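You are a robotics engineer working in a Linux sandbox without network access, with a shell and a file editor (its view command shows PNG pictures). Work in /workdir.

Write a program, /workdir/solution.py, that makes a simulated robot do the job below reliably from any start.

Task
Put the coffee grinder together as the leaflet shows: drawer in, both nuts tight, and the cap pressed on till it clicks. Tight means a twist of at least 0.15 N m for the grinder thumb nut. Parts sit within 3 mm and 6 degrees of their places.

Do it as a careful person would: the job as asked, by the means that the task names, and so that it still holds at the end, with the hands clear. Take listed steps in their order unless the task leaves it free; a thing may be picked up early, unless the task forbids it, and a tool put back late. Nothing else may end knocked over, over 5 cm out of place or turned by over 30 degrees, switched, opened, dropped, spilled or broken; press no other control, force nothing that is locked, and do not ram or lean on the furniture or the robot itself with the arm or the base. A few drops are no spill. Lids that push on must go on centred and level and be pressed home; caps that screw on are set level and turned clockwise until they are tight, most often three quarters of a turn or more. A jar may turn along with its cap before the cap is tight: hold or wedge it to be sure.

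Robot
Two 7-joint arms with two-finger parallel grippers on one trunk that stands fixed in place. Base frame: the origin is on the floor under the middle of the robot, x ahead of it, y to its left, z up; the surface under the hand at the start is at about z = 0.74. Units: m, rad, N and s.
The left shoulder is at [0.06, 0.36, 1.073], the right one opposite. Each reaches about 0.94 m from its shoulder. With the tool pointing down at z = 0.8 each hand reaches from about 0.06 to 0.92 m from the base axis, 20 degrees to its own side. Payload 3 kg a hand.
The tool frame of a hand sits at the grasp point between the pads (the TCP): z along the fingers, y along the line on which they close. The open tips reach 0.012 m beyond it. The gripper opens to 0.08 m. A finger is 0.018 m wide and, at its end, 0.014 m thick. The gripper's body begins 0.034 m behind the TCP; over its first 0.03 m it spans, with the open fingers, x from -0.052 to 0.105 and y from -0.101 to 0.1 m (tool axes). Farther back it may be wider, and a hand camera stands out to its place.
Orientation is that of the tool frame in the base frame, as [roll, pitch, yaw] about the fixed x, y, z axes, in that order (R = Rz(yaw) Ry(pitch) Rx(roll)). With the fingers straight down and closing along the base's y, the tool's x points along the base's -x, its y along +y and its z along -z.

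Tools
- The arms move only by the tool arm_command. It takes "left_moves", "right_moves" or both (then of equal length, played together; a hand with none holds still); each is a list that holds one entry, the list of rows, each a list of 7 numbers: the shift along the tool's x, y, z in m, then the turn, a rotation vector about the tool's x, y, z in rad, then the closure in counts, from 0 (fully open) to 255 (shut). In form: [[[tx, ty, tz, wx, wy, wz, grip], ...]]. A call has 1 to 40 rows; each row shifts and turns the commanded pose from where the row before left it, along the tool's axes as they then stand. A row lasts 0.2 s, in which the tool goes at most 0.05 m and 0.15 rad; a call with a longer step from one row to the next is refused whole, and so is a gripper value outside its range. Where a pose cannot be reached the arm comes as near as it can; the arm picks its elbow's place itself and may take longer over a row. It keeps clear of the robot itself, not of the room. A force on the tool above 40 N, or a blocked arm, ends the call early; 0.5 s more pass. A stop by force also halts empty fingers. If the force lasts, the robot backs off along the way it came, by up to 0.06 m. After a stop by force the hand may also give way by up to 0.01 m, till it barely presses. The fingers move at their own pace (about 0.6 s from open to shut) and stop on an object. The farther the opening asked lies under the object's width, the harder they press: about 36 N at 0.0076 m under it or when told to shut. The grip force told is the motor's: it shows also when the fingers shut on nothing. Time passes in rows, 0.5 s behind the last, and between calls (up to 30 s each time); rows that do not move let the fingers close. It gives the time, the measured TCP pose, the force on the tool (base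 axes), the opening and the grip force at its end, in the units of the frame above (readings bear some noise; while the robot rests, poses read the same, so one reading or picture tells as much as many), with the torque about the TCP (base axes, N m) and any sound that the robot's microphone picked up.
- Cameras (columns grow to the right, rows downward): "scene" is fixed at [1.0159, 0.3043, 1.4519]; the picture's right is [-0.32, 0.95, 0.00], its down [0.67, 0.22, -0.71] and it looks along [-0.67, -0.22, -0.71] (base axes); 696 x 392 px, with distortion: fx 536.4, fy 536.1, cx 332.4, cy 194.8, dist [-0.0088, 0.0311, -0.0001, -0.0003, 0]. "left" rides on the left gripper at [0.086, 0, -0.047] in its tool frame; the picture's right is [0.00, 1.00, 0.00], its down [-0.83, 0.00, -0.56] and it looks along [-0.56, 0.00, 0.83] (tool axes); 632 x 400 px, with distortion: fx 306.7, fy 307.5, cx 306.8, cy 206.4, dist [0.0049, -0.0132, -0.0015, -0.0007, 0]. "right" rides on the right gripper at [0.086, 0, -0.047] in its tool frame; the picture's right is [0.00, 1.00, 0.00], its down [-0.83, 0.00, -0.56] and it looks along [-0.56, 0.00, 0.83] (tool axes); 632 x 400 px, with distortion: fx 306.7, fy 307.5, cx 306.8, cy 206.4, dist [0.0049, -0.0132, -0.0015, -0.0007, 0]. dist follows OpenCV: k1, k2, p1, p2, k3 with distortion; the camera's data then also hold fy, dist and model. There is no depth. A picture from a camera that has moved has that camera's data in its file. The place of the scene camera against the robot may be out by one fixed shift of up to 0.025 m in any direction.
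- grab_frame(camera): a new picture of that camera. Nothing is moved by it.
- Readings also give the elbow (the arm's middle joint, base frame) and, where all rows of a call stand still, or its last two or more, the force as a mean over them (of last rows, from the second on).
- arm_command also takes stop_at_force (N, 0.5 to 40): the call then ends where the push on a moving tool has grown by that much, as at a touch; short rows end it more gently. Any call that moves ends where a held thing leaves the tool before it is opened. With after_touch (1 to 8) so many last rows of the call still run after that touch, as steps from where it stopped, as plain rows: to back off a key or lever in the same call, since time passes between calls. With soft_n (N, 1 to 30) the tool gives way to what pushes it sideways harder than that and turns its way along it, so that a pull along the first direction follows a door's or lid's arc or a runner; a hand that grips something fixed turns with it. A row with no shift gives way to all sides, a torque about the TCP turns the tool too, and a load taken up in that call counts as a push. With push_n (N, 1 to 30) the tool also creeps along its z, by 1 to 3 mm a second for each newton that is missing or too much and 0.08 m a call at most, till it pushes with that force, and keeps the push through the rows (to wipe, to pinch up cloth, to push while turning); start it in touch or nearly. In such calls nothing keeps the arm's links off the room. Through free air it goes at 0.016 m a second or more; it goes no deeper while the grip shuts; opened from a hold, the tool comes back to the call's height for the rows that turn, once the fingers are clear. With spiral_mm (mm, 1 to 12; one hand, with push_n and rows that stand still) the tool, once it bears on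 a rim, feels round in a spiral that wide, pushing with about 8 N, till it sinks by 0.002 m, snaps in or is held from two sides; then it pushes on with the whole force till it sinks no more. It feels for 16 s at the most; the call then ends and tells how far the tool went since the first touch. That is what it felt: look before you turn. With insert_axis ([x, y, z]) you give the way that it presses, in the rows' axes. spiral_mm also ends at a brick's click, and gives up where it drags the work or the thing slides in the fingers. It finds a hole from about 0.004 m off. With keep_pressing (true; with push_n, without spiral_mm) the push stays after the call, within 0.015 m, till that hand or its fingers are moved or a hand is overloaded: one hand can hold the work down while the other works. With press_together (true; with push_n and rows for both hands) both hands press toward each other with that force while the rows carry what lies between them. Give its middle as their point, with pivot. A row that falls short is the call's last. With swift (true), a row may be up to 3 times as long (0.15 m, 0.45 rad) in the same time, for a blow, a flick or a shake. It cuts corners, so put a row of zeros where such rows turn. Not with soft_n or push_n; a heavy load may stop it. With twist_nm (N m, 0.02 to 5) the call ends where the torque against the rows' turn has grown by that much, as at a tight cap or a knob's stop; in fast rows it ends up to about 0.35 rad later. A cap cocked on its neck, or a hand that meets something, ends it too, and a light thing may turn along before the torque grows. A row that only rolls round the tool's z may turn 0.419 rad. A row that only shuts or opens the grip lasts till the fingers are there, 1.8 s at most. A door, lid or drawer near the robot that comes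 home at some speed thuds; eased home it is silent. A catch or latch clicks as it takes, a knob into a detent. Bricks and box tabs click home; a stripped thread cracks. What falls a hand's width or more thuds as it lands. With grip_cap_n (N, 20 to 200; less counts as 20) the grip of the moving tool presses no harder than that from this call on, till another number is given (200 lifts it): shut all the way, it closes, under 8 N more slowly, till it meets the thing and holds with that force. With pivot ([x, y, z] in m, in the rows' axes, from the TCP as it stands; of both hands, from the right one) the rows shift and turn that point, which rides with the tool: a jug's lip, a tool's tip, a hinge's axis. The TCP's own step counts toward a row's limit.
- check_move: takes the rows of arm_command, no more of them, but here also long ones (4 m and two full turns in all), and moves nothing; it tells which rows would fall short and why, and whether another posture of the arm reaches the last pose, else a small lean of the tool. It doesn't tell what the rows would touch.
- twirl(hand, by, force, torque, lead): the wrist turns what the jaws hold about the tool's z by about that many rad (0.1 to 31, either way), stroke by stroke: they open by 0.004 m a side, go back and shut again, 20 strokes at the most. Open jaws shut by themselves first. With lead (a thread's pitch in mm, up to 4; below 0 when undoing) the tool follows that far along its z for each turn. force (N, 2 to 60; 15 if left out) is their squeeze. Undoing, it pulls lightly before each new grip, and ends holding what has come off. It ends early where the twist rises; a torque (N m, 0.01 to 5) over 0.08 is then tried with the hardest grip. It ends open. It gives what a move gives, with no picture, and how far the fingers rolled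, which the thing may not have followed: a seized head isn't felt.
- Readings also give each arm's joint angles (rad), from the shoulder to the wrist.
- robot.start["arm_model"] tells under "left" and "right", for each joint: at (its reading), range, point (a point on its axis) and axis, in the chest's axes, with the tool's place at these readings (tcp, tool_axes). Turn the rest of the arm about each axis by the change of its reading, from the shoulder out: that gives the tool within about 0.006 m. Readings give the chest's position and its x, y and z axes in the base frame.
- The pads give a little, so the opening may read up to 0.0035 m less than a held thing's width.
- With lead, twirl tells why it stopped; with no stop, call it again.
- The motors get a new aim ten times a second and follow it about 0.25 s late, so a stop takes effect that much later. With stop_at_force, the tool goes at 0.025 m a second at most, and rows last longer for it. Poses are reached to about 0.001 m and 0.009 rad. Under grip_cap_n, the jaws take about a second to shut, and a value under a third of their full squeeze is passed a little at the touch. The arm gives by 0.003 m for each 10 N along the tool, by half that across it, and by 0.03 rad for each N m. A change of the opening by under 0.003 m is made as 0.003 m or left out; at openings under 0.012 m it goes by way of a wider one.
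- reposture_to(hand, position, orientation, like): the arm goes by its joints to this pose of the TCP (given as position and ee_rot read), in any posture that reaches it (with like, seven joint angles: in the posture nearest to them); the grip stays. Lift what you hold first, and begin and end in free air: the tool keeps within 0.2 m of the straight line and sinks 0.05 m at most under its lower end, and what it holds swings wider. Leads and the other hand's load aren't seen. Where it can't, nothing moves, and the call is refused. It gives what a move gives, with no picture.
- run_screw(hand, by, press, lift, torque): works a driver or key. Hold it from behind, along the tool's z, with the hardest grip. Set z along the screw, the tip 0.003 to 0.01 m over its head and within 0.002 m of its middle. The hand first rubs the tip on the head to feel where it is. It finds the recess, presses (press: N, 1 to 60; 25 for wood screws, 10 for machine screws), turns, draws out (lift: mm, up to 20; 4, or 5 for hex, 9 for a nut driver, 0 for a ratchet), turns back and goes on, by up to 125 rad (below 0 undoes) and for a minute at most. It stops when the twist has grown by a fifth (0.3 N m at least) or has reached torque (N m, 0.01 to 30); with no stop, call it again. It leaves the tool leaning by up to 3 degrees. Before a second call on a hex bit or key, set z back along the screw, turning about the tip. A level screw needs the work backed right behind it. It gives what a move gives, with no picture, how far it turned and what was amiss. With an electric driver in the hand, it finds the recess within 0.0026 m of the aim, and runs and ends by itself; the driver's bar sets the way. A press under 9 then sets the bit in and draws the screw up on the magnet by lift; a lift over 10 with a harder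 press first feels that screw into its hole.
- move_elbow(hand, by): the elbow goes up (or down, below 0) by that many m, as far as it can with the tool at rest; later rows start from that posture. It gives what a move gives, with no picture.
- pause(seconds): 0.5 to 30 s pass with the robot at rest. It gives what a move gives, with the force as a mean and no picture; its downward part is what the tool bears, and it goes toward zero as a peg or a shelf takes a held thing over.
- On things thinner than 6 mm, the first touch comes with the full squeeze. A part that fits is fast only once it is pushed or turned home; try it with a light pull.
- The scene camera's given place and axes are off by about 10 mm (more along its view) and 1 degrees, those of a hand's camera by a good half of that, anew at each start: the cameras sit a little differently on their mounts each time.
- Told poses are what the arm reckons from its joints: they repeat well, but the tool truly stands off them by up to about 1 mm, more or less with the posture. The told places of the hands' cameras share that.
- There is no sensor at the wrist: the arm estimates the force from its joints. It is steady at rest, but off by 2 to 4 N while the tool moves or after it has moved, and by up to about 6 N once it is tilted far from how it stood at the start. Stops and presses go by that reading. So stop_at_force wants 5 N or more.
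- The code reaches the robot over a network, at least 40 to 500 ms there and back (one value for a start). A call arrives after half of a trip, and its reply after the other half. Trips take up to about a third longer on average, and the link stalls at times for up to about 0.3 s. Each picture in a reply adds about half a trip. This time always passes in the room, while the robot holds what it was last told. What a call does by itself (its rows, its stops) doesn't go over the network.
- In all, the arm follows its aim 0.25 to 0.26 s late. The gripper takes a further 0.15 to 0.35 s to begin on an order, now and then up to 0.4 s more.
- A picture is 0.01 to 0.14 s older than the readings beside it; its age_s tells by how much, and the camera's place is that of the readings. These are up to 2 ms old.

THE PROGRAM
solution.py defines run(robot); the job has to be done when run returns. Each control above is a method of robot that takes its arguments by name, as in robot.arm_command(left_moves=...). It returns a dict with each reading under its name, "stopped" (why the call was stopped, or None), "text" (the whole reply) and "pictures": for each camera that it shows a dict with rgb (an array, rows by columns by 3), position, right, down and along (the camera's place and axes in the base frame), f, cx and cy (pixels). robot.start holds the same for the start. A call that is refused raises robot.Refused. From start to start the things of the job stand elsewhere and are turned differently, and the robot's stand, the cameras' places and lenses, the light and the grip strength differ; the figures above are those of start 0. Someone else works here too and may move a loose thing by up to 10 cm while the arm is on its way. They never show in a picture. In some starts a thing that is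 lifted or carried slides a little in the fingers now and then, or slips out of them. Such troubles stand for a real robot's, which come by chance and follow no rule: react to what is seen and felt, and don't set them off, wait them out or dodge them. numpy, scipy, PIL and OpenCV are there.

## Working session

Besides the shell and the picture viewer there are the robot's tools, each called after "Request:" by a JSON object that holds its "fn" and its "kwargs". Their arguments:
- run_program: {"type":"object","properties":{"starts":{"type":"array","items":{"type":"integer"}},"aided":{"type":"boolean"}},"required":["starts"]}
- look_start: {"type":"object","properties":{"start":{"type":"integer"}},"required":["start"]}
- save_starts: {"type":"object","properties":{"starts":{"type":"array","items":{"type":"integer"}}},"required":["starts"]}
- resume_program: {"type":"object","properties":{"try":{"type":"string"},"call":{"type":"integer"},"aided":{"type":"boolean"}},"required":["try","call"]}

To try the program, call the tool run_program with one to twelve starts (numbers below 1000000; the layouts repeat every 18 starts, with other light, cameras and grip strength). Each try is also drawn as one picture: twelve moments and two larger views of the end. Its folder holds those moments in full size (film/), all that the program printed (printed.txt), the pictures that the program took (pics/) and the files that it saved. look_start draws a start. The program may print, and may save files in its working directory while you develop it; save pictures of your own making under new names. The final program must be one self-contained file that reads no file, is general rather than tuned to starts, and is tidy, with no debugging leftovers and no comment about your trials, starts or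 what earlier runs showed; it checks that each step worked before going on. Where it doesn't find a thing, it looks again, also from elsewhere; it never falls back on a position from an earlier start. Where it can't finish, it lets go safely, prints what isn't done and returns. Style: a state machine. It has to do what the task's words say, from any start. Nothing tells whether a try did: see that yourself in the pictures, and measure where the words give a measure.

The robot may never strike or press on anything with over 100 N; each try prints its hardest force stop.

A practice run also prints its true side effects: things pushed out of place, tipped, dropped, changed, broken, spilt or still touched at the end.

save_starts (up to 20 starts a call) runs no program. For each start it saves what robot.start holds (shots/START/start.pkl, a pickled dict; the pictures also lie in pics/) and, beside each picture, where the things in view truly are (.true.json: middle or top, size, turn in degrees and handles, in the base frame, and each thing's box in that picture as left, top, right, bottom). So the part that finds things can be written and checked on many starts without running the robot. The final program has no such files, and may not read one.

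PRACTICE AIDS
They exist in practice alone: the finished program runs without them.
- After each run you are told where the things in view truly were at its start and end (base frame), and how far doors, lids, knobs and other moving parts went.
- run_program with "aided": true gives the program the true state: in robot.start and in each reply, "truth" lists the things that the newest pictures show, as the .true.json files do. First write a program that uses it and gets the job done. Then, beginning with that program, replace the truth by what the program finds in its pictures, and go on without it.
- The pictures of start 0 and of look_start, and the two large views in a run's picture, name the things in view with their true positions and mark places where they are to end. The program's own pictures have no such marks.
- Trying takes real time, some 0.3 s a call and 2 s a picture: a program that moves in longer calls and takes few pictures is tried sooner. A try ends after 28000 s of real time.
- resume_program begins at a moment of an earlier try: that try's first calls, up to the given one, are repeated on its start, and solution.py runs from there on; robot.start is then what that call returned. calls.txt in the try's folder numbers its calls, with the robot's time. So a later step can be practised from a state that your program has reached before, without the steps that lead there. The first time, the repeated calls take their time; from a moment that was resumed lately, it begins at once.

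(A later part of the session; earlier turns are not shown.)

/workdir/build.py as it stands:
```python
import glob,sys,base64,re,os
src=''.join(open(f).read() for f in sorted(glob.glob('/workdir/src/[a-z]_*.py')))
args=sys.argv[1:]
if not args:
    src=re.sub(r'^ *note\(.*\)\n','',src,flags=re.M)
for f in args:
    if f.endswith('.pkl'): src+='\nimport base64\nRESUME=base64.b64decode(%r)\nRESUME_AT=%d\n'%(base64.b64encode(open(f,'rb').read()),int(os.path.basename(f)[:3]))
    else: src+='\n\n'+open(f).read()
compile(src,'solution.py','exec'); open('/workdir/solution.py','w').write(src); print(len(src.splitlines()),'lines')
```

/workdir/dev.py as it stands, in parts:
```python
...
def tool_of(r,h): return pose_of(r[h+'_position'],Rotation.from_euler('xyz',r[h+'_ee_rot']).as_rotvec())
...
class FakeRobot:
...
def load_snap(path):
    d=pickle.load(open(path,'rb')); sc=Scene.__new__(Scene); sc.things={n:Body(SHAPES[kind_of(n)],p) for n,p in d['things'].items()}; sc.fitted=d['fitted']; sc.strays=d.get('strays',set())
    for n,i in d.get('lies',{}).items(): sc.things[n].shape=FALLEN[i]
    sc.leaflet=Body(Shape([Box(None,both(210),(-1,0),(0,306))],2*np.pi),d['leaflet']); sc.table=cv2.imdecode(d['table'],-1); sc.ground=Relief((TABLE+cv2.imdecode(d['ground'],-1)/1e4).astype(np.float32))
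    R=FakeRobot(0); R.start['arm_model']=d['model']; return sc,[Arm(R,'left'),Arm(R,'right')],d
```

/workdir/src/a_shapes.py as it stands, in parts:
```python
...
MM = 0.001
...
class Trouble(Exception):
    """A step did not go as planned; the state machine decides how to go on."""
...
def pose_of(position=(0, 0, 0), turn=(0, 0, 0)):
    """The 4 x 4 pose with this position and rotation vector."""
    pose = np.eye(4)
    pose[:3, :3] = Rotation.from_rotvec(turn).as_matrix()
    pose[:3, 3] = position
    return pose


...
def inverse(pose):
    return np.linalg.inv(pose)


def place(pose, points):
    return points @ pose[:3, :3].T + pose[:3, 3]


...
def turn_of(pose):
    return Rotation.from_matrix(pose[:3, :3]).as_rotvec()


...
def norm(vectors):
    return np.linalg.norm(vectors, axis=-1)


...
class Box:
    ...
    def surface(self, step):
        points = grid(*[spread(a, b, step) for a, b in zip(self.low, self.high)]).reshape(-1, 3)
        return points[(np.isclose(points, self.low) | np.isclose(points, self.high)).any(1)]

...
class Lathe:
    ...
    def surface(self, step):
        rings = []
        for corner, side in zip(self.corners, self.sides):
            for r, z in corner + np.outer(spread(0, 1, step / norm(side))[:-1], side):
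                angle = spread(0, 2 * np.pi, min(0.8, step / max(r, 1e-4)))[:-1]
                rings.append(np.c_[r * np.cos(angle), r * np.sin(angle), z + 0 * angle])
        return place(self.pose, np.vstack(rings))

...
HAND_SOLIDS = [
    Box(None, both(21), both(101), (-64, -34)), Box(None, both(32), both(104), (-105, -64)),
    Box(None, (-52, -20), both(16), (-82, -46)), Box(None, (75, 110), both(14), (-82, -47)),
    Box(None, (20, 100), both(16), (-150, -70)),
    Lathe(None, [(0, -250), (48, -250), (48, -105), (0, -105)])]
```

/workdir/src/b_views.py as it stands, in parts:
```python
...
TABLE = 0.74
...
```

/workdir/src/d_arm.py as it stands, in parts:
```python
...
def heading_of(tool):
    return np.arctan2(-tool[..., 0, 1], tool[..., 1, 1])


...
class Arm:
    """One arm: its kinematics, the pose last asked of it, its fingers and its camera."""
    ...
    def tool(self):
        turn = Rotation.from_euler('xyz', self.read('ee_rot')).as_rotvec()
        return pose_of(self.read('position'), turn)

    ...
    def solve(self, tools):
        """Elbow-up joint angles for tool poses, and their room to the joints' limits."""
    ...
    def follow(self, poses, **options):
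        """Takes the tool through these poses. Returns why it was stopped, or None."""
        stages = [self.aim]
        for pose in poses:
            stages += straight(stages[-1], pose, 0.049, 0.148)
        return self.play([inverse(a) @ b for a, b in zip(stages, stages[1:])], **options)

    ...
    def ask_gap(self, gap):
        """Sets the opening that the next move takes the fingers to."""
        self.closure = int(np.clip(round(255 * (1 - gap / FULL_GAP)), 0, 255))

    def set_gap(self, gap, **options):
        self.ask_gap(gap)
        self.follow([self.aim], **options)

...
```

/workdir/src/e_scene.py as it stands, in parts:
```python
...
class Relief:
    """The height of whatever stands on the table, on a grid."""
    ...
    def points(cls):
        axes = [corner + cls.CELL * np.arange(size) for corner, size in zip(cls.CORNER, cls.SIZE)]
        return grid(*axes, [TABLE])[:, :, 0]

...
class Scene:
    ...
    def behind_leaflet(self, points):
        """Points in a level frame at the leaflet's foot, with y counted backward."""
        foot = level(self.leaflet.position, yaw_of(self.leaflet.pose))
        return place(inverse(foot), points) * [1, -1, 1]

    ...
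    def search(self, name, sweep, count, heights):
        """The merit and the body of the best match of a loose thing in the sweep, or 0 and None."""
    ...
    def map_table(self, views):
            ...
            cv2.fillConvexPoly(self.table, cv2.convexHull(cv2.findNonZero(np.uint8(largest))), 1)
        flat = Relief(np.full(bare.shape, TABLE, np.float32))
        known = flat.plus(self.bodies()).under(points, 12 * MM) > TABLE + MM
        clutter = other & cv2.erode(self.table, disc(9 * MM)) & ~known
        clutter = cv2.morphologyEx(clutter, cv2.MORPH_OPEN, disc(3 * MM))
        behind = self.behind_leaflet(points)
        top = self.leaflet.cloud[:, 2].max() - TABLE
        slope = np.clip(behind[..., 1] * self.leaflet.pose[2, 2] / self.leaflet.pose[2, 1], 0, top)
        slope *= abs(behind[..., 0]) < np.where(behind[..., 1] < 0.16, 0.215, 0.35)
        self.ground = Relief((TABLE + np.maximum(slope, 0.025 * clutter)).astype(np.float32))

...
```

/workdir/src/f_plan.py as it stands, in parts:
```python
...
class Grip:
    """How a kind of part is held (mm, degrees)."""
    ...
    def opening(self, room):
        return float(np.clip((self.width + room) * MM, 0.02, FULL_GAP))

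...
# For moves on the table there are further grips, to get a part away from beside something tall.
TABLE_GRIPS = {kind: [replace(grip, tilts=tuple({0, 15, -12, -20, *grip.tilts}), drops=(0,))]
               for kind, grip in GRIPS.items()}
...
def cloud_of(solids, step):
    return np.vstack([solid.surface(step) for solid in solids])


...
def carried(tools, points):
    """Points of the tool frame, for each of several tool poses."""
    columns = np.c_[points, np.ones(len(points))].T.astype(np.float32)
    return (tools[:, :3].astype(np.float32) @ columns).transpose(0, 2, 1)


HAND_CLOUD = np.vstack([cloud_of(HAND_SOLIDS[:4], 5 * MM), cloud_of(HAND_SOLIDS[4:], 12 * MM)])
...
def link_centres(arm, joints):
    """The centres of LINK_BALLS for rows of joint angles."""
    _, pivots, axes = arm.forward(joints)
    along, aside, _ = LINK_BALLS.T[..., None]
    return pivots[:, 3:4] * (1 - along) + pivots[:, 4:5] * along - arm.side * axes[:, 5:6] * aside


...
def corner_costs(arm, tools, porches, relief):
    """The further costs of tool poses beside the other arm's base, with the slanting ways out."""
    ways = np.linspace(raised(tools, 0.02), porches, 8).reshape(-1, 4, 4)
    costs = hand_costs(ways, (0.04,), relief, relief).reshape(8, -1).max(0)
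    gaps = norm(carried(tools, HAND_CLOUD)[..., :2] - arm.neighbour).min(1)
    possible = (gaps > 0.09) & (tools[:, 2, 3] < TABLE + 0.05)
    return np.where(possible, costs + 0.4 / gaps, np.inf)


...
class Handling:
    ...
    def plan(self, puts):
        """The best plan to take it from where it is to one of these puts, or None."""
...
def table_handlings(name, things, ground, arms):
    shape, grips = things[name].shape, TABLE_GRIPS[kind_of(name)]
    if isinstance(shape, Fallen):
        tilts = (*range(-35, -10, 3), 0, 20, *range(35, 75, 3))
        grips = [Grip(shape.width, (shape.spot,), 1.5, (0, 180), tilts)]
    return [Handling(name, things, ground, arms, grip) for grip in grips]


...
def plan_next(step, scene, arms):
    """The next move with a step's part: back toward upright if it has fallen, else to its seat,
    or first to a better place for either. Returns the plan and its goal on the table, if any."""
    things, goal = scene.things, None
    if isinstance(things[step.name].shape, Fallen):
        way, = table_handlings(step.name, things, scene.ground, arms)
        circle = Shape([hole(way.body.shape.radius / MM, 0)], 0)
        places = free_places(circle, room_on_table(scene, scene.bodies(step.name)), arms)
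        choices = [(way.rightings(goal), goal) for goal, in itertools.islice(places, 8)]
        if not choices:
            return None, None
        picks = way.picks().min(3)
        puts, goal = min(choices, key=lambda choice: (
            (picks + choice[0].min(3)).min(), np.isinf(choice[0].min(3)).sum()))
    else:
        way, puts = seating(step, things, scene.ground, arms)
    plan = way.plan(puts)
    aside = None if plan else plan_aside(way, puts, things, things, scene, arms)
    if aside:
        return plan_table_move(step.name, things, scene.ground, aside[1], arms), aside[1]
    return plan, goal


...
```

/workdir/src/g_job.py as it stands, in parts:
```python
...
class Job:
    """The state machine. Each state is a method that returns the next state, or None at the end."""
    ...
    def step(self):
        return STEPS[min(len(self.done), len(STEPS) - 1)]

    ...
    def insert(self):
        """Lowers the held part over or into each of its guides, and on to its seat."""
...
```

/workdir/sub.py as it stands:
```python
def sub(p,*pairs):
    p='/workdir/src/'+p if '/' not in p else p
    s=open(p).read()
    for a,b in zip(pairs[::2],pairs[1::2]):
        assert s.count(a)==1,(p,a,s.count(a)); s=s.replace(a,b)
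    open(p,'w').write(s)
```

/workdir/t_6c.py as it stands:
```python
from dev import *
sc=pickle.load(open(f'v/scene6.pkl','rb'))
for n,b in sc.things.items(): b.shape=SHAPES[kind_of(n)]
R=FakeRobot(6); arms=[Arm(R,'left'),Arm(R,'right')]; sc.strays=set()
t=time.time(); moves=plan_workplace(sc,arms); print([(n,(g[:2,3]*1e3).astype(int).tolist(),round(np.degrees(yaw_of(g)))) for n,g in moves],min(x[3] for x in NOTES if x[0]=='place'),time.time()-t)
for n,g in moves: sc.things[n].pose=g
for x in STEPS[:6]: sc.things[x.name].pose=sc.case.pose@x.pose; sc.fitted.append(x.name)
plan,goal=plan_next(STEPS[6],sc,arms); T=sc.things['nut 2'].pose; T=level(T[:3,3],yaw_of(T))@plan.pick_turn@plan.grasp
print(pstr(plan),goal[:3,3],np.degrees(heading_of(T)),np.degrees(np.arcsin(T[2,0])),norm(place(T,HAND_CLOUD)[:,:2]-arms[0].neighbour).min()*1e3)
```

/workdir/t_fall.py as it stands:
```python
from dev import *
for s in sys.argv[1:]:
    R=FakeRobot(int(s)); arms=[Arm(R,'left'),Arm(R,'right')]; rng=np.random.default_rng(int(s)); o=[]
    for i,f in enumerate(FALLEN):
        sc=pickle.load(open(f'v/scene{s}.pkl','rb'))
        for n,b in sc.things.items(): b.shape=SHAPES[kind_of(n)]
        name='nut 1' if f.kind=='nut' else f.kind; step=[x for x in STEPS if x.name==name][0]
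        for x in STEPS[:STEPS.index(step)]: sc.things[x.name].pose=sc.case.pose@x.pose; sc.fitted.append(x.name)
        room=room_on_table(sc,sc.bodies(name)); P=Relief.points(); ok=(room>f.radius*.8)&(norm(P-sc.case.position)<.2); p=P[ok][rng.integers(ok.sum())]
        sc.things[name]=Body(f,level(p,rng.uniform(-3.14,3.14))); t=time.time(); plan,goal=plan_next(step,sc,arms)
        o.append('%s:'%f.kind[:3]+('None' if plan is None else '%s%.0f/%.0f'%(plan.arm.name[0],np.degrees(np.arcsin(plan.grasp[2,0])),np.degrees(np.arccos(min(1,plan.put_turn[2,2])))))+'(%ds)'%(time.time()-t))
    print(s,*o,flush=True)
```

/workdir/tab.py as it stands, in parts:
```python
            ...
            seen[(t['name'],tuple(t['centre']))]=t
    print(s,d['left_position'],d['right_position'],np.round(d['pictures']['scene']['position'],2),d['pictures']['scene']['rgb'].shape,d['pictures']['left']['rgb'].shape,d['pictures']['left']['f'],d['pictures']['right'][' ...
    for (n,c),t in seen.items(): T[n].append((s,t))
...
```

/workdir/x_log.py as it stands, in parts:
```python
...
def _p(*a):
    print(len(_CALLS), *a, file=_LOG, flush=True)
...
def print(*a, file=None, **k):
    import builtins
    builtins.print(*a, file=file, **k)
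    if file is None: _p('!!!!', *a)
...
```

```bash
cd /workdir; cat > t_6e.py <<'E'
from dev import *
import re
out,model=pickle.load(open('/workdir/runs/024_start6/cm.pkl','rb'))
R=FakeRobot(6); R.start['arm_model']=model; a=Arm(R,'left'); C=[s.surface(.004) for s in HAND_SOLIDS]
for tilt in (-12,-16,-20):
    for t,h,P,txt in out:
        if t!=tilt or h>-20: continue
        m=re.search(r'fall short: row ([\d, ]+) \(row \d+: (.*?); short by ([\d.]+)',txt); g=min(P,key=lambda p:p[2,3]); q,_=a.solve(g[None])
        print(tilt,h,('r'+m.group(1).replace(' ','')[:5]) if m else 'ok',[int(norm(place(g,c)[:,:2]-a.neighbour).min()*1e3) for c in C],int(norm(link_centres(a,q)[0][:,:2]-a.neighbour).min()*1e3))
E
OMP_NUM_THREADS=1 python3 - < t_6e.py
```

```text
-12 -60 r7,8,9 [90, 80, 183, 167, 165, 134] 151
-12 -55 r7,8 [93, 79, 183, 159, 157, 130] 151
-12 -50 ok [97, 81, 184, 150, 148, 125] 150
-12 -45 ok [102, 84, 185, 140, 138, 121] 149
-12 -40 ok [108, 90, 187, 130, 127, 117] 147
-12 -35 ok [116, 96, 188, 119, 116, 114] 146
-12 -30 ok [124, 104, 189, 109, 106, 110] 144
-12 -25 r7,8 [132, 113, 190, 99, 95, 107] 141
-12 -20 r7,8 [141, 121, 192, 90, 86, 104] 139
-16 -60 r7,8,9 [88, 78, 180, 167, 165, 133] 162
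-16 -55 r7,8,9 [90, 76, 180, 159, 157, 127] 162
-16 -50 r7 [94, 77, 181, 150, 148, 121] 161
-16 -45 ok [99, 79, 182, 140, 138, 115] 160
-16 -40 ok [105, 84, 182, 129, 127, 110] 158
-16 -35 ok [112, 90, 183, 118, 115, 105] 156
-16 -30 ok [120, 98, 184, 108, 104, 100] 153
-16 -25 r7,8 [128, 106, 185, 98, 92, 95] 150
-16 -20 r5,6,7 [137, 115, 186, 88, 82, 91] 146
-20 -60 r6,7,8 [87, 77, 178, 167, 165, 133] 173
-20 -55 r7,8,9 [88, 74, 178, 159, 157, 125] 174
-20 -50 r7,8,9 [91, 73, 178, 150, 148, 118] 174
-20 -45 r7 [95, 74, 178, 140, 138, 111] 173
-20 -40 ok [101, 78, 178, 129, 127, 104] 171
-20 -35 r6 [108, 84, 179, 118, 115, 97] 168
-20 -30 r5,6,7 [116, 92, 179, 107, 103, 91] 165
-20 -25 r5,6,7 [125, 100, 180, 96, 90, 85] 160
-20 -20 r5,6,7 [133, 109, 181, 87, 79, 80] 155
```

```bash
cd /workdir; python3 - <<'E'
from sub import sub
sub('f_plan.py','''    gaps = norm(carried(tools, HAND_CLOUD)[..., :2] - arm.neighbour).min(1)
    possible = (gaps > 0.09) & (tools[:, 2, 3] < TABLE + 0.05)
    return np.where(possible, costs + 0.4 / gaps, np.inf)
''','''    outline = cloud_of([HAND_SOLIDS[0], *HAND_SOLIDS[3:]], 12 * MM)
    gaps = norm(carried(tools, outline)[..., :2] - arm.neighbour).min(1)
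    possible = (gaps > 0.1) & (tools[:, 2, 3] < TABLE + 0.05)
    return np.where(possible, costs + 3 + 100 * np.maximum(0.115 - gaps, 0), np.inf)
''','''tuple({0, 15, -12, -20, *grip.tilts})''','''tuple({0, 15, -12, -16, -20, *grip.tilts})''',
'''        grips = [Grip(shape.width, (shape.spot,), 1.5, (0, 180), tilts)]
''','''        across = Grip(shape.width, (shape.spot,), 1.5, (0, 180), tilts)
        grips = [across, replace(across, tilts=(0, 20, 40), leans=(10, -10, 20, -20))]
        length = shape.solids[0].corners[:, 1].max() / MM
        if shape.period and length < 30:    # a short one can be taken by its ends, too
            middle = place(shape.lie, np.array([0, 0, length / 2]) * MM) / MM + (0, 0, 3)
            grips.append(Grip(length, (tuple(middle),), 1.5, (90, 270), (-12, 0, 20, 40)))
''','''        way, = table_handlings(step.name, things, scene.ground, arms)
''','''        way = table_handlings(step.name, things, scene.ground, arms)[0]
''')
sub('e_scene.py','0.16, 0.215, 0.35)','0.16, 0.213, 0.35)')
E
python3 - <<'E'
import sys; sys.path.insert(0,'/workdir')
from dev import *
for s in range(18):
    sc=pickle.load(open(f'v/scene{s}.pkl','rb')); b=sc.behind_leaflet(Relief.points()); h=sc.ground.heights
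    h[(abs(b[...,0])>=.213)&(abs(b[...,0])<.216)&(b[...,1]<.16)&(b[...,1]>0)]=TABLE; sc.ground.widened={}; pickle.dump(sc,open(f'v/scene{s}.pkl','wb'))
E
export OMP_NUM_THREADS=1; (python3 - < t_6c.py) & python3 - 0 3 7 < t_fall.py; wait
```

```text
[('ring', [530, -136], 0), ('nut 2', [602, -111], 0), ('case', [338, -28], 127)] 40.76353589264024 84.01373505592346
0 rin:None(7s) spi:l-11/89(12s) hop:l-0/64(14s) hop:l62/98(6s) nut:l50/78(4s) nut:l44/72(5s) spa:l47/78(6s) cra:l38/67(11s) cra:l-0/0(12s) cap:l44/72(4s)
3 rin:r-12/0(4s) spi:l-17/95(4s) hop:l-0/0(12s) hop:l62/98(5s) nut:l35/0(5s) nut:l50/78(4s) spa:r47/78(4s) cra:l-0/0(8s) cra:l44/73(6s) cap:l44/72(3s)
7 rin:r20/0(7s) spi:l-17/95(8s) hop:r-0/64(10s) hop:l62/98(6s) nut:l-0/0(6s) nut:l50/78(4s) spa:r47/78(4s) cra:l35/61(8s) cra:l-20/73(7s) cap:l20/0(7s)Traceback (most recent call last):
  File "<stdin>", line 9, in <module>
TypeError: 'NoneType' object is not subscriptable
```

```bash
cd /workdir; python3 - <<'E'
import pickle
for s in range(18):
    a,b=[pickle.load(open(f'shots/{k}/start.pkl','rb'))['left_position'] for k in (s,s+18)]; print(s,a[:2],a==b,end='; ')
E
cat > mkdrop.py <<'E'
import pickle,sys
# usage: mkdrop.py 2=ring,cap 7=spindle ...
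D={}
for a in sys.argv[1:]:
    s,p=a.split('='); D[tuple(pickle.load(open(f'shots/{int(s)%18}/start.pkl','rb'))['left_position'])]=[x.replace('_',' ') for x in p.split(',') if x]
open('x_drop.py','w').write('_DROPS = %r\n'%D+'''_TODO = []; _go = Job.go; _run0 = _run; _RNG = np.random.default_rng()
def _dropping(self, poses):
    if self.hold is not None and self.goal is None and self.plan.name in _TODO and len(poses) > 6:
        _TODO.remove(self.plan.name); k = max(1, int(len(poses) * _RNG.uniform(.1, .6)))
        self.arm.follow(poses[:k]); self.arm.ask_gap(self.plan.grip.opening(10)); self.arm.follow(poses[k:k + 3]); self.arm.set_gap(0)
        _p('DROP', self.plan.name, k, len(poses), self.arm.tool[:3, 3] * 1e3, self.arm.heard); raise Trouble('test drop')
    _go(self, poses)
Job.go = _dropping
def _run(robot):
    _TODO.extend(_DROPS[min(_DROPS, key=lambda k: norm(np.array(k) - robot.start['left_position']))]); _run0(robot)
''')
E
python3 mkdrop.py 2=ring,cap 7=spindle,spacer 6=crank 8=hopper,nut_2; python3 build.py x_log.py x_drop.py
```

```text
0 [0.6469, 0.2592] False; 1 [0.622, 0.3002] False; 2 [0.4085, 0.353] False; 3 [0.5672, 0.1542] False; 4 [0.4797, 0.2948] False; 5 [0.5024, 0.231] False; 6 [0.5554, 0.1267] False; 7 [0.5979, 0.2379] False; 8 [0.4743, 0.3369] False; 9 [0.5875, 0.2739] False; 10 [0.6145, 0.1895] False; 11 [0.5468, 0.3241] False; 12 [0.4963, 0.2551] False; 13 [0.5607, 0.25] False; 14 [0.5271, 0.1599] False; 15 [0.4778, 0.2773] False; 16 [0.4816, 0.2042] False; 17 [0.5118, 0.1145] False; 2427 lines
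```

Request:
{"fn": "run_program", "kwargs": {"starts": [2,7,6,8], "aided": true}}

```text
start 2: the program ran to its end; ended at 1121 s after 333 calls; force stops 0; side effects: none; picture: runs/025_start2/film.png
truly, at the start (base frame, m): grinder case middle [0.515, -0.011, 0.805], turned 176.0 degrees; grounds drawer middle [0.551, 0.136, 0.758], turned 44.0 degrees; grinding ring middle [0.291, 0.16, 0.752], turned 0.0 degrees; grinder spindle middle [0.636, -0.048, 0.798], turned -167.0 degrees; brass hopper middle [0.742, 0.073, 0.758], turned -145.0 degrees; green bridge middle [0.369, -0.05, 0.756], turned 171.0 degrees; black spacer middle [0.35, 0.22, 0.75], turned 33.0 degrees; grinder crank middle [0.39, 0.104, 0.759], turned 12.0 degrees; grinder thumb nut middle [0.435, 0.229, 0.747], turned 161.0 degrees; grinder thumb nut middle [0.376, 0.02, 0.747], turned 154.0 degrees; red dome cap middle [0.411, 0.166, 0.748], turned 105.0 degrees; grinder leaflet middle [0.51, -0.194, 0.873], turned 180.0 degrees; bridge rest middle [0.369, -0.05, 0.746], turned 171.0 degrees; spindle block middle [0.636, -0.048, 0.75], turned -167.0 degrees
truly, at the end (base frame, m): grinder case middle [0.515, -0.013, 0.805], turned 176.0 degrees; grounds drawer middle [0.519, 0.017, 0.768], turned 176.0 degrees; grinding ring middle [0.403, -0.033, 0.758], turned -48.0 degrees; grinder spindle middle [0.636, -0.048, 0.798], turned -167.0 degrees; brass hopper middle [0.742, 0.073, 0.758], turned -145.0 degrees; green bridge middle [0.368, -0.063, 0.756], turned 152.0 degrees; black spacer middle [0.35, 0.22, 0.75], turned 33.0 degrees; grinder crank middle [0.393, 0.113, 0.759], turned 20.0 degrees; grinder thumb nut middle [0.435, 0.229, 0.747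], turned 161.0 degrees; grinder thumb nut middle [0.376, 0.02, 0.747], turned 154.0 degrees; red dome cap middle [0.411, 0.166, 0.748], turned 105.0 degrees
truly, parts that move: card box left front ear turns from 90 (shut) to 0 (open) degrees: -0 at the start, -0 to -0 on the way, -0 at the end
drawer: it has to be set right on the table first
ring: the ring has moved
ring: test drop
ring: no way was found to take it to its seat
ring: no way was found to take it to its seat
ring: no way was found to take it to its seat
ring: no way was found to take it to its seat
ring: no way was found to take it to its seat
ring: no way was found to take it to its seat
ring: no way was found to take it to its seat
ring: no way was found to take it to its seat
Not done: ring, spindle, hopper, bridge, nut 1, nut 2, spacer, crank, cap

start 7: the program ran to its end; ended at 803 s after 414 calls; force stops 0; side effects: none; picture: runs/025_start7/film.png
truly, at the start (base frame, m): grinder case middle [0.515, -0.103, 0.805], turned -7.0 degrees; grounds drawer middle [0.554, 0.115, 0.758], turned -12.0 degrees; grinding ring middle [0.36, 0.109, 0.752], turned -123.0 degrees; grinder spindle middle [0.643, -0.136, 0.798], turned -174.0 degrees; brass hopper middle [0.665, -0.008, 0.758], turned 107.0 degrees; green bridge middle [0.334, -0.12, 0.756], turned -179.0 degrees; black spacer middle [0.266, 0.018, 0.75], turned 72.0 degrees; grinder crank middle [0.683, 0.094, 0.759], turned -40.0 degrees; grinder thumb nut middle [0.526, 0.014, 0.747], turned -33.0 degrees; grinder thumb nut middle [0.372, -0.037, 0.747], turned -65.0 degrees; red dome cap middle [0.352, 0.031, 0.748], turned -95.0 degrees; grinder leaflet middle [0.514, -0.29, 0.873], turned 179.0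 degrees; bridge rest middle [0.334, -0.12, 0.746], turned -179.0 degrees; box leaflet middle [0.58, -0.506, 0.873], turned 0.0 degrees; spindle block middle [0.643, -0.136, 0.75], turned -174.0 degrees
truly, at the end (base frame, m): grinder case middle [0.483, -0.103, 0.805], turned -173.0 degrees; grounds drawer middle [0.478, -0.074, 0.768], turned -174.0 degrees; grinding ring middle [0.484, -0.101, 0.812], turned -165.0 degrees; grinder spindle middle [0.483, -0.101, 0.852], turned -165.0 degrees; brass hopper middle [0.483, -0.101, 0.83], turned 11.0 degrees; green bridge middle [0.483, -0.101, 0.856], turned -174.0 degrees; black spacer middle [0.482, -0.101, 0.87], turned 56.0 degrees; grinder crank middle [0.445, -0.109, 0.897], turned -168.0 degrees; grinder thumb nut middle [0.532, -0.096, 0.867], turned -33.0 degrees; grinder thumb nut middle [0.433, -0.107, 0.867], turned -140.0 degrees; red dome cap middle [0.481, -0.101, 0.905], turned -126.0 degrees
spindle: test drop
spacer: test drop

start 6: the program ran to its end; ended at 1789 s after 567 calls; force stops 0; side effects: none; picture: runs/025_start6/film.png
truly, at the start (base frame, m): grinder case middle [0.361, -0.126, 0.805], turned -98.0 degrees; grounds drawer middle [0.659, -0.035, 0.758], turned 23.0 degrees; grinding ring middle [0.382, -0.006, 0.752], turned 93.0 degrees; grinder spindle middle [0.599, -0.201, 0.798], turned -154.0 degrees; brass hopper middle [0.753, -0.226, 0.758], turned -103.0 degrees; green bridge middle [0.376, -0.24, 0.756], turned -170.0 degrees; black spacer middle [0.533, -0.063, 0.75], turned -164.0 degrees; grinder crank middle [0.521, -0.011, 0.759], turned -1.0 degrees; grinder thumb nut middle [0.516, 0.032, 0.747], turned -96.0 degrees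; grinder thumb nut middle [0.255, -0.336, 0.747], turned 10.0 degrees; red dome cap middle [0.574, -0.058, 0.748], turned -96.0 degrees; grinder leaflet middle [0.51, -0.394, 0.873], turned 180.0 degrees; spindle block middle [0.599, -0.201, 0.75], turned -154.0 degrees; bridge rest middle [0.376, -0.24, 0.746], turned -170.0 degrees; box leaflet middle [0.58, -0.606, 0.873], turned 0.0 degrees
truly, at the end (base frame, m): grinder case middle [0.314, -0.038, 0.805], turned 7.0 degrees; grounds drawer middle [0.317, -0.068, 0.768], turned 7.0 degrees; grinding ring middle [0.406, 0.005, 0.76], turned 49.0 degrees; grinder spindle middle [0.599, -0.201, 0.798], turned -154.0 degrees; brass hopper middle [0.753, -0.226, 0.758], turned -103.0 degrees; green bridge middle [0.376, -0.24, 0.756], turned -170.0 degrees; black spacer middle [0.533, -0.063, 0.75], turned -164.0 degrees; grinder crank middle [0.521, -0.011, 0.759], turned -1.0 degrees; grinder thumb nut middle [0.516, 0.032, 0.747], turned -96.0 degrees; grinder thumb nut middle [0.496, -0.183, 0.747], turned -109.0 degrees; red dome cap middle [0.574, -0.058, 0.748], turned -96.0 degrees; box leaflet middle [0.58, -0.606, 0.873], turned 0.0 degrees
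drawer: the move was stopped: the arm fell short
drawer: the move was stopped: stopped in row 6 (right hand): the held thing left the tool; the commanded pose is now the measured one
drawer: the move was stopped: the arm fell short
drawer: the move was stopped: the arm fell short
drawer: the move was stopped: the arm fell short
drawer: the move was stopped: the arm fell short
drawer: the move was stopped: stopped in row 5 (left hand): the held thing left the tool; the commanded pose is now the measured one
ring: it was not found
ring: no way was found to take it to its seat
ring: it was not found
ring: it was not found
ring: it was not found
ring: it was not found
ring: no way was found to take it to its seat
ring: it was not found
ring: it was not found
ring: it was not found
Not done: ring, spindle, hopper, bridge, nut 1, nut 2, spacer, crank, cap

start 8: the program ran to its end; ended at 1236 s after 489 calls; force stops 0; side effects: none; picture: runs/025_start8/film.png
truly, at the start (base frame, m): grinder case middle [0.5, 0.017, 0.805], turned -173.0 degrees; grounds drawer middle [0.367, 0.209, 0.758], turned -101.0 degrees; grinding ring middle [0.256, 0.237, 0.752], turned 58.0 degrees; grinder spindle middle [0.657, -0.018, 0.798], turned 177.0 degrees; brass hopper middle [0.718, 0.085, 0.758], turned -120.0 degrees; green bridge middle [0.347, -0.055, 0.756], turned -176.0 degrees; black spacer middle [0.402, 0.058, 0.75], turned -178.0 degrees; grinder crank middle [0.317, 0.11, 0.759], turned -34.0 degrees; grinder thumb nut middle [0.355, 0.036, 0.747], turned 4.0 degrees; grinder thumb nut middle [0.636, 0.108, 0.747], turned -113.0 degrees; red dome cap middle [0.511, 0.15, 0.748], turned 132.0 degrees; grinder leaflet middle [0.517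, -0.193, 0.873], turned -179.0 degrees; box leaflet middle [0.58, -0.406, 0.873], turned 0.0 degrees; spindle block middle [0.657, -0.018, 0.75], turned 177.0 degrees; enamel clock face middle [0.845, -0.225, 0.754], turned 180.0 degrees; dial rest middle [0.845, -0.225, 0.746], turned 180.0 degrees
truly, at the end (base frame, m): grinder case middle [0.508, -0.007, 0.805], turned -158.0 degrees; grounds drawer middle [0.495, 0.02, 0.768], turned -158.0 degrees; grinding ring middle [0.506, -0.006, 0.812], turned 12.0 degrees; grinder spindle middle [0.506, -0.007, 0.852], turned -154.0 degrees; brass hopper middle [0.506, -0.006, 0.83], turned 50.0 degrees; green bridge middle [0.506, -0.006, 0.856], turned 22.0 degrees; black spacer middle [0.402, 0.058, 0.75], turned -178.0 degrees; grinder crank middle [0.317, 0.11, 0.759], turned -34.0 degrees; grinder thumb nut middle [0.553, 0.014, 0.867], turned -43.0 degrees; grinder thumb nut middle [0.652, 0.103, 0.752], turned -114.0 degrees; red dome cap middle [0.511, 0.15, 0.748], turned 132.0 degrees
truly, parts that move: card box left front ear turns from 90 (shut) to 0 (open) degrees: -0 at the start, -0 to -0 on the way, -0 at the end
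hopper: test drop
nut 2: test drop
nut 2: no way was found to take it to its seat
nut 2: no way was found to take it to its seat
nut 2: no way was found to take it to its seat
nut 2: it has to be set right on the table first
nut 2: the nut has moved
nut 2: no way was found to take it to its seat
nut 2: no way was found to take it to its seat
nut 2: no way was found to take it to its seat
nut 2: it has to be set right on the table first
Not done: nut 2, spacer, crank, cap
```

```bash
cd /workdir; tail -qn1 runs/025_*/log.txt; ./lg 025_start6 | grep -v "feel short\| miss \|stroke \|fit case\|elbow\|shift" | cut -c1-175 | head -130
```

```text
333 END real 3240
567 END real 5426
414 END real 3166
489 END real 4118
0 == survey t 0 real 0
30 == choose t 66.4 real 456
30 == pick nut 2 t 66.4 real 559
30 plan left tilt -20 tip 0 drop 0 cost 7.1 [434. 32. 740 0 0 0.]
31 !!!! drawer: the move was stopped: the arm fell short
31 == recover nut 2 t 102.0 real 625
32 == survey nut 2 t 105.1 real 634
57 == choose nut 2 t 160.9 real 844
57 == pick ring t 160.9 real 933
57 plan right tilt 15 tip 0 drop 0 cost 0.3 [686. -148. 740 0 0 0.]
60 fit ring 0.68 [381.7 -5.5 740 0 0 -18.8] | [0.2 -0.5 -0.1] tilt 0
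63 fit ring 0.51 [381.8 -5.4 740.2 0 0 -15.7] | [0.2 -0.6 -0.3] tilt 0
66 == set_down ring t 203.8 real 1037
68 text: stopped in row 6 (right hand): the held thing left the tool; the commanded pose is now the measured one
68 !!!! drawer: the move was stopped: stopped in row 6 (right hand): the held thing left the tool; the commanded pose is now the measured one
68 == recover ring t 207.0 real 1055
70 == survey ring t 211.4 real 1066
95 == choose ring t 269.8 real 1292
95 == pick nut 2 t 269.8 real 1329
95 plan left tilt -16 tip 0 drop 0 cost 9.7 [494. -184. 740 0 0 0.]
96 !!!! drawer: the move was stopped: the arm fell short
96 == recover nut 2 t 305.4 real 1404
97 == survey nut 2 t 308.5 real 1412
124 == choose nut 2 t 366.4 real 1621
124 == pick nut 2 t 366.4 real 1667
124 plan left tilt -16 tip 0 drop 0 cost 12.8 [494. -184. 740 0 0 0.]
128 !!!! drawer: the move was stopped: the arm fell short
128 == recover nut 2 t 413.9 real 1764
129 == survey nut 2 t 416.9 real 1769
155 == choose nut 2 t 474.0 real 1950
155 == pick nut 2 t 474.0 real 2004
155 plan left tilt -16 tip 0 drop 0 cost 14.6 [494. -184. 740 0 0 0.]
159 !!!! drawer: the move was stopped: the arm fell short
159 == recover nut 2 t 521.6 real 2100
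160 == survey nut 2 t 524.6 real 2105
186 == choose nut 2 t 582.0 real 2282
186 == pick nut 2 t 582.0 real 2316
186 plan left tilt -16 tip 0 drop 0 cost 16.6 [494. -184. 740 0 0 0.]
189 !!!! drawer: the move was stopped: the arm fell short
189 == recover nut 2 t 628.5 real 2402
190 == survey nut 2 t 631.5 real 2408
216 == choose nut 2 t 688.4 real 2579
216 == pick nut 2 t 688.4 real 2617
216 plan left tilt -16 tip 0 drop 0 cost 18.1 [494. -184. 740 0 0 0.]
221 fit nut 2 0.83 [257.1 -337.3 739.9 0 0 -0.1] | [-2.1 1.3 0.1] tilt 0
222 fit nut 2 0.79 [256.9 -337.1 739.8 0 0 5.5] | [-1.9 1.1 0.2] tilt 0
225 fit nut 2 0.78 [256.7 -337. 740.3 0 0 12.3] | [-1.7 1. -0.3] tilt 0
228 == set_down nut 2 t 744.1 real 2734
231 held nut 2 0.87 [0 0 0 0 0.1 -0.] | [1.2 1.5 -0.4] tilt 0
236 fit nut 2 0.82 [495.4 -183.6 739.9 0 0 -147.5] | [0.6 0.6 0.1] tilt 0
236 == choose nut 2 t 758.5 real 2782
236 == pick case t 758.5 real 2782
236 plan left tilt -0 tip 0 drop 0 cost 0.1 [314. -40 740 0 0 7.5]
245 == set_down case t 772.2 real 2813
248 held case 0.82 [0.1 0.4 0.1 0 -0.2 0.1] | [-0.4 0.1 -0.2] tilt 0 dyaw 0.2
253 == choose case t 791.4 real 2862
253 == pick drawer t 791.4 real 2862
253 plan left tilt -0 tip 0 drop 0 cost 2.1 
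255 fit drawer 0.89 [670.4 -60.9 740.8 0 0 23.1] | [-0.7 0.8 -0.6] tilt 0 dyaw -0.1
258 fit drawer 0.88 [670.5 -61. 740.6 -0.1 0 23.1] | [-0.8 0.9 -0.3] tilt 0 dyaw -0.1
261 == slide_in drawer t 803.3 real 2884
262 text: heard: thud stopped in row 5 (left hand): the held thing left the tool; the commanded pose is now the measured one
262 !!!! drawer: the move was stopped: stopped in row 5 (left hand): the held thing left the tool; the commanded pose is now the measured one
262 == recover drawer t 805.2 real 2888
264 == survey drawer t 809.6 real 2895
289 == choose drawer t 864.2 real 3057
289 == pick drawer t 864.2 real 3058
289 plan right tilt -0 tip 0 drop 0 cost 1.8 
292 fit drawer 0.82 [704.6 -51.8 740.1 0 0 69.5] | [-1.1 0.2 0.1] tilt 0 dyaw 0.5
295 fit drawer 0.79 [704.5 -51.9 740.1 0.1 0 69.3] | [-1.1 0.3 0.] tilt 0 dyaw 0.7
298 == slide_in drawer t 907.5 real 3117
301 held drawer 0.86 [0.2 -0.2 -1.2 -1.1 0 0.1] | [-0.7 0.6 0.2] tilt 2 dyaw -0.1
304 held drawer 0.85 [0 0 0 0 0 0.1] | [-0.2 0.1 -0.1] tilt 0 dyaw 0.5
308 == push_drawer drawer t 926.6 real 3160
314 == check drawer t 940.0 real 3185
315 fit drawer 0.81 [321. -95.1 750.1 0 0 7.3] | [-0.5 0 0.1] tilt 0 dyaw -0.3
315 CHECK drawer False [-0.4 0 -0.1 0 0 -0.2]
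315 CHECK drawer False [-0.4 0 -0.1 0 0 -0.2]
315 == choose drawer t 940.0 real 3186
315 !!!! ring: it was not found
315 == recover t 940.0 real 3186
316 == survey t 944.0 real 3191
341 == choose t 1002.5 real 3400
341 !!!! ring: no way was found to take it to its seat
341 == recover t 1002.5 real 3405
342 == survey t 1035.9 real 3461
368 == choose t 1092.5 real 3651
368 !!!! ring: it was not found
368 == recover t 1092.5 real 3651
369 == survey t 1125.9 real 3696
396 == choose t 1188.5 real 3877
396 !!!! ring: it was not found
396 == recover t 1188.5 real 3877
397 == survey t 1221.9 real 3933
423 == choose t 1278.2 real 4121
423 !!!! ring: it was not found
423 == recover t 1278.2 real 4121
424 == survey t 1311.7 real 4175
453 == choose t 1376.7 real 4366
453 !!!! ring: it was not found
453 == recover t 1376.7 real 4366
454 == survey t 1410.1 real 4416
480 == choose t 1466.8 real 4592
480 !!!! ring: no way was found to take it to its seat
480 == recover t 1466.8 real 4597
481 == survey t 1500.2 real 4639
510 == choose t 1564.7 real 4820
510 !!!! ring: it was not found
510 == recover t 1564.7 real 4820
511 == survey t 1598.1 real 4861
536 == choose t 1653.7 real 5053
536 !!!! ring: it was not found
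536 == recover t 1653.7 real 5053
537 == survey t 1687.1 real 5120
565 == choose t 1750.4 real 5361
565 !!!! ring: it was not found
565 == give_up t 1750.4 real 5361
565 !!!! Not done: ring, spindle, hopper, bridge, nut 1, nut 2, spacer, crank, cap
566 == finish t 1783.8 real 5416
567 END real 5426
```

View /workdir/runs/025_start6/film.png

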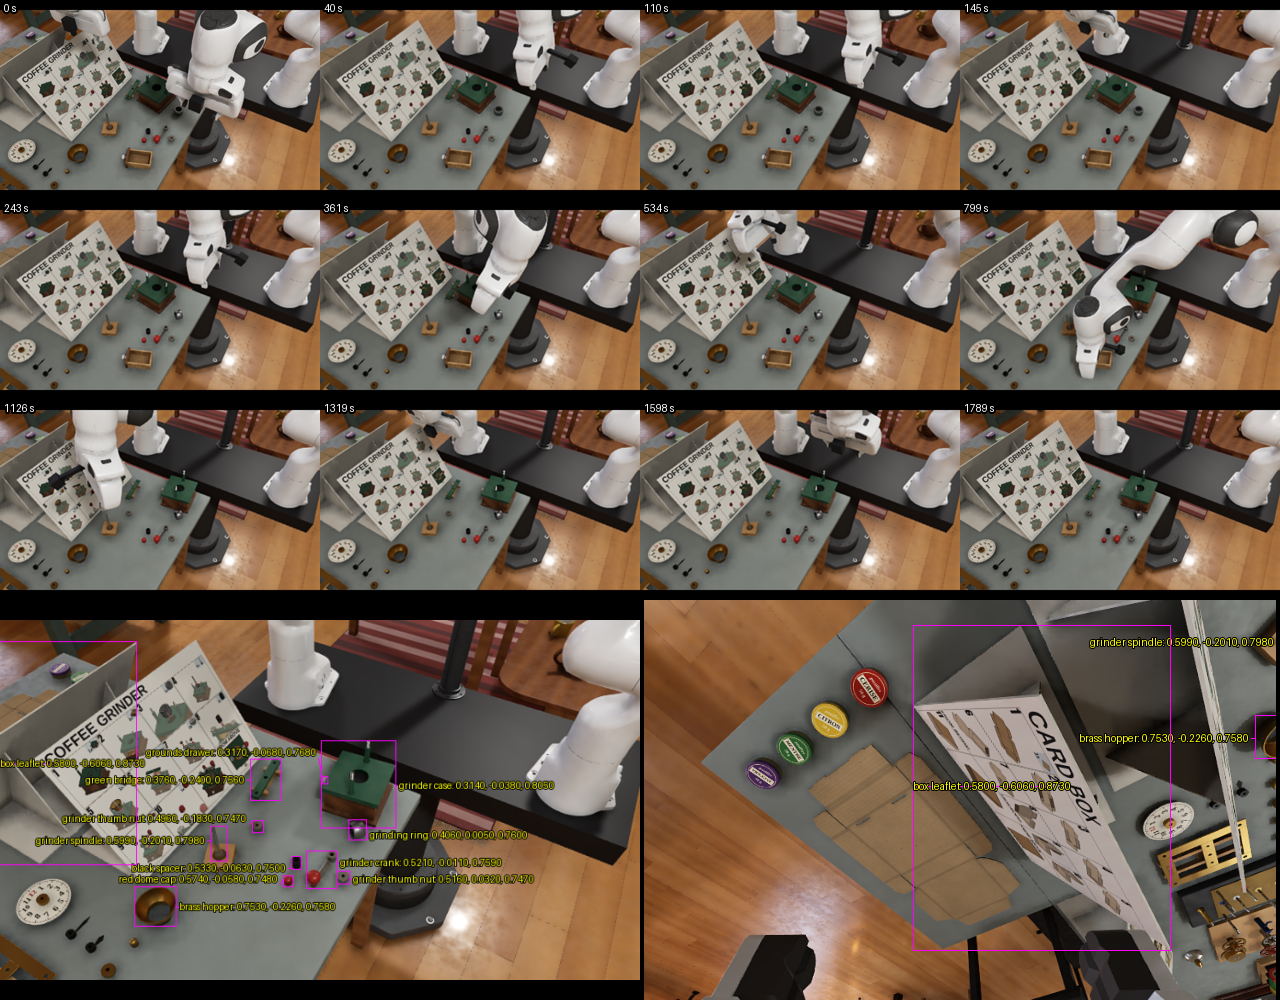

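```bash
cd /workdir; cat > t_fs.py <<'E'
from dev import *
C=pickle.load(open('runs/025_start6/calls.pkl','rb')); sc,arms,d=load_snap('runs/025_start6/snaps/030_pick.pkl'); a=arms[0]
np.set_printoptions(precision=2,suppress=True)
for k in (30,95,127,158,188,219):
    for i in range(k-3,k+1):
        n,o,r=C[i]
        if n!='arm_command' or 'left_moves' not in o: continue
        prev=[c for c in C[:i] if 'left_position' in c[2]][-1][2]; T=tool_of(prev,'left')
        for row in o['left_moves'][0]: T=T@pose_of(row[:3],row[3:6])
        got=tool_of(r,'left'); off=inverse(T)@got
        print(i,len(o['left_moves'][0]),'aim',(T[:3,3]*1e3).astype(int),'h %.0f'%np.degrees(heading_of(T)),'got',(got[:3,3]*1e3).astype(int),'rot off %.2f'%norm(turn_of(off)),np.array(r['left_joint angles']),[ (k,str(v)[:150]) for k,v in r.items() if 'reach' in k or 'short' in k], 'R',np.array(r['right_position']))
E
python3 - < t_fs.py
```

```text
28 11 aim [ 395   80 1049] h 0 got [ 394   80 1050] rot off 0.01 [ 0.88 -0.15 -0.26  2.25  0.17  1.32  0.57] [] R [ 0.35 -0.62  1.2 ]
30 21 aim [ 253 -334  807] h -39 got [ 253 -274  851] rot off 0.00 [ 1.26  0.56  0.01  1.96 -0.56  0.38  1.07] [('left hand out of reach, approached as far as the arm can', 'row 20 (row 20: the arm would meet the other arm; short by 0.032 m and 0.0 rad)')] R [ 0.35 -0.62  1.2 ]
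93 11 aim [ 397   54 1049] h -0 got [ 397   55 1049] rot off 0.00 [ 0.58 -0.09  0.07  2.2   0.22  1.32  0.56] [] R [ 0.35 -0.62  1.2 ]
95 20 aim [ 253 -334  807] h -37 got [ 255 -303  829] rot off 0.01 [ 1.09  0.7   0.22  1.78 -0.61  0.53  1.1 ] [('left hand out of reach, approached as far as the arm can', 'row 20 (row 20: the arm would meet the other arm; short by 0.04 m and 0.0 rad)')] R [ 0.35 -0.62  1.2 ]
127 33 aim [ 252 -334  807] h -35 got [ 251 -265  858] rot off 0.00 [ 0.83  0.6   0.47  1.93 -0.82  0.57  1.26] [('left hand out of reach, approached as far as the arm can', 'row 32 (row 32: the arm would meet the other arm; short by 0.043 m and 0.0 rad)')] R [ 0.35 -0.62  1.2 ]
158 33 aim [ 251 -337  810] h -37 got [ 255 -268  858] rot off 0.01 [ 0.83  0.61  0.46  1.92 -0.81  0.57  1.22] [('left hand out of reach, approached as far as the arm can', 'row 32 (row 32: the arm would meet the other arm; short by 0.043 m and 0.0 rad)')] R [ 0.35 -0.62  1.2 ]
188 33 aim [ 252 -335  807] h -36 got [ 255 -288  840] rot off 0.00 [ 0.76  0.74  0.59  1.81 -0.96  0.66  1.32] [('left hand out of reach, approached as far as the arm can', 'row 32 (row 32: the arm would meet the other arm; short by 0.015 m and 0.0 rad)')] R [ 0.35 -0.62  1.2 ]
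219 33 aim [ 251 -334  806] h -40 got [ 254 -334  807] rot off 0.01 [ 0.95  0.86  0.42  1.61 -0.85  0.63  1.18] [] R [ 0.35 -0.62  1.2 ]
```

```bash
cd /workdir; python3 - <<'E'
import pickle,numpy as np
np.set_printoptions(precision=2,suppress=True)
C=pickle.load(open('runs/025_start6/calls.pkl','rb'))
for i in (30,95,127,158,188,219): print(i,np.array(C[i][2]['right_joint angles']),np.array(C[i][2]['right_elbow']),np.array(C[i][2]['left_elbow']))
C=pickle.load(open('runs/024_start6/calls.pkl','rb')); r=[c for c in C if 'right_joint angles' in c[2]][-1][2]; print(np.array(r['right_joint angles']),np.array(r['left_joint angles']))
E
./lg 025_start2 | grep -v "feel short\| miss \|stroke \|fit case\|elbow\|shift" | cut -c1-175 | head -60; grep -a "search ring" runs/025_start2/log.txt | tail -12 | cut -c1-120
```

```text
30 [-0.57 -0.55 -0.12  2.26 -0.07  1.42 -0.07] [-0.02 -0.32  1.39] [0.13 0.13 1.3 ]
95 [-0.49 -0.55 -0.19  2.27 -0.1   1.41 -0.04] [-0.03 -0.33  1.38] [0.17 0.12 1.26]
127 [-0.69 -0.54 -0.03  2.27 -0.01  1.41 -0.11] [-0.01 -0.3   1.39] [0.19 0.16 1.29]
158 [-0.79 -0.54  0.04  2.26  0.02  1.41 -0.15] [-0.   -0.29  1.39] [0.19 0.16 1.29]
188 [-0.53 -0.54 -0.15  2.27 -0.08  1.41 -0.06] [-0.03 -0.32  1.39] [0.22 0.15 1.26]
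219 [-0.4  -0.56 -0.26  2.27 -0.14  1.42  0.01] [-0.04 -0.34  1.38] [0.2  0.1  1.22]
[-0.33 -0.57 -0.31  2.26 -0.16  1.43  0.03] [ 0.33 -0.22  0.69  2.55 -0.03  0.5   0.56]
0 == survey t 0 real 0
28 == choose t 67.4 real 479
28 !!!! drawer: it has to be set right on the table first
28 == pick drawer t 67.4 real 512
28 plan left tilt -0 tip 0 drop 0 cost 0.1 [639.6 151.6 740 0 0 150.]
30 fit drawer 0.85 [571.9 115.6 740.8 0 0 43.6] | [-2.1 0.6 -0.6] tilt 0 dyaw 0.4
33 fit drawer 0.84 [571.8 115.5 740.5 0 0 43.5] | [-2.1 0.8 -0.3] tilt 0 dyaw 0.5
36 == set_down drawer t 113.1 real 610
38 held drawer 0.72 [0.1 -0.4 0 0 -0.1 -0.1] | [-0.6 -1.2 -0.8] tilt 0 dyaw 0.3
43 fit drawer 0.78 [639.6 151.2 740.7 0 0 150.2] | [-1. -0.6 -0.5] tilt 0 dyaw -0.2
43 == choose drawer t 126.2 real 661
43 == pick drawer t 126.2 real 661
43 plan left tilt -0 tip 0 drop 0 cost 0.6 
46 fit drawer 0.93 [639.9 150.6 740.1 0 0 150.1] | [-1.4 0 0.1] tilt 0 dyaw -0.1
49 fit drawer 0.89 [639.9 150.3 740 0 0.1 150.] | [-1.3 0.3 0.2] tilt 0 dyaw -0.0
52 == slide_in drawer t 142.9 real 706
54 held drawer 0.90 [-0.5 -0.2 -0.1 0.3 0 0.1] | [-1.1 0.4 0.2] tilt 0 dyaw -0.2
57 held drawer 0.91 [0 0.1 0 0 0 0.] | [-1.1 -0.3 -0.1] tilt 0 dyaw 0.5
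61 == push_drawer drawer t 161.3 real 773
67 == check drawer t 176.0 real 815
68 fit drawer 0.94 [521.3 44.3 750.2 0.1 -0.1 175.9] | [-0.3 -0.1 0.] tilt 0 dyaw 0.1
68 CHECK drawer False [-1.3 -0.7 0 0 -0.1 -0.2]
68 CHECK drawer False [-1.3 -0.7 0 0 -0.1 -0.2]
68 == choose drawer t 176.0 real 819
68 == pick ring t 176.0 real 819
68 plan right tilt 15 tip 0 drop 0 cost 2.3 
73 fit ring 0.01 [294.1 164.8 740 0 0 15.3] | [43.9 -29.8 -0.] tilt 0
73 !!!! ring: the ring has moved
73 == recover ring t 194.9 real 862
74 == survey ring t 198.8 real 870
100 == choose ring t 266.1 real 1103
100 == pick ring t 266.1 real 1104
100 plan right tilt -0 tip 0 drop 0 cost 1.2 
104 fit ring 0.70 [338.3 134.9 740.1 0 0 -18.6] | [-0.3 0.1 -0.1] tilt 0
107 fit ring 0.60 [338.3 135. 740.5 0 0 -23.2] | [-0.3 0 -0.5] tilt 0
110 == insert ring t 320.2 real 1244
113 text: heard: thud
114 DROP ring 6 15 [444.3 62.2 903.4] thud
114 !!!! ring: test drop
114 == recover ring t 327.1 real 1275
116 == survey ring t 332.0 real 1287
141 == choose ring t 394.7 real 1522
141 !!!! ring: no way was found to take it to its seat
141 == recover t 394.7 real 1522
142 == survey t 428.6 real 1586
167 == choose t 489.2 real 1785
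167 !!!! ring: no way was found to take it to its seat
167 == recover t 489.2 real 1785
168 == survey t 523.1 real 1834
197 == choose t 593.6 real 2058
197 !!!! ring: no way was found to take it to its seat
197 == recover t 593.6 real 2058
198 == survey t 627.4 real 2106
224 == choose t 689.7 real 2292
224 !!!! ring: no way was found to take it to its seat
224 == recover t 689.7 real 2292
225 == survey t 723.5 real 2353
250 == choose t 788.0 real 2536
250 !!!! ring: no way was found to take it to its seat
250 == recover t 788.0 real 2536
277   search ring 0.43 [402.  -29.8 741.6  -0.   -0.   -6.7] 
277   search ring 0.37 [403.7 -30.  740.4  -0.   -0.   -5.3] 
277   search ring 0.32 [402.4 -24.1 739.3  -0.    0.   -6.3] 
277   search ring~0 0.33 [ 837.7 -193.9  739.9   -0.    -0.    -3.5] 
277   search ring~0 0.32 [ 837.4 -196.7  740.2   -0.     0.    -0.3] 
277   search ring~0 0.34 [ 838.3 -190.2  740.    -0.    -0.    -5.6] 
304   search ring 0.46 [402.  -29.9 741.6  -0.    0.    0.5] 
304   search ring 0.31 [398.9 -30.2 739.6  -0.    0.    4.5] 
304   search ring 0.30 [404.7 -29.6 740.   -0.   -0.    5.2] 
304   search ring 0.32 [401.6 -24.4 739.5  -0.    0.   10.1] 
330   search ring 0.43 [402.1 -29.9 741.7  -0.    0.   -2.7] 
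330   search ring 0.36 [404.  -30.  740.1  -0.   -0.   -2. ] 
```

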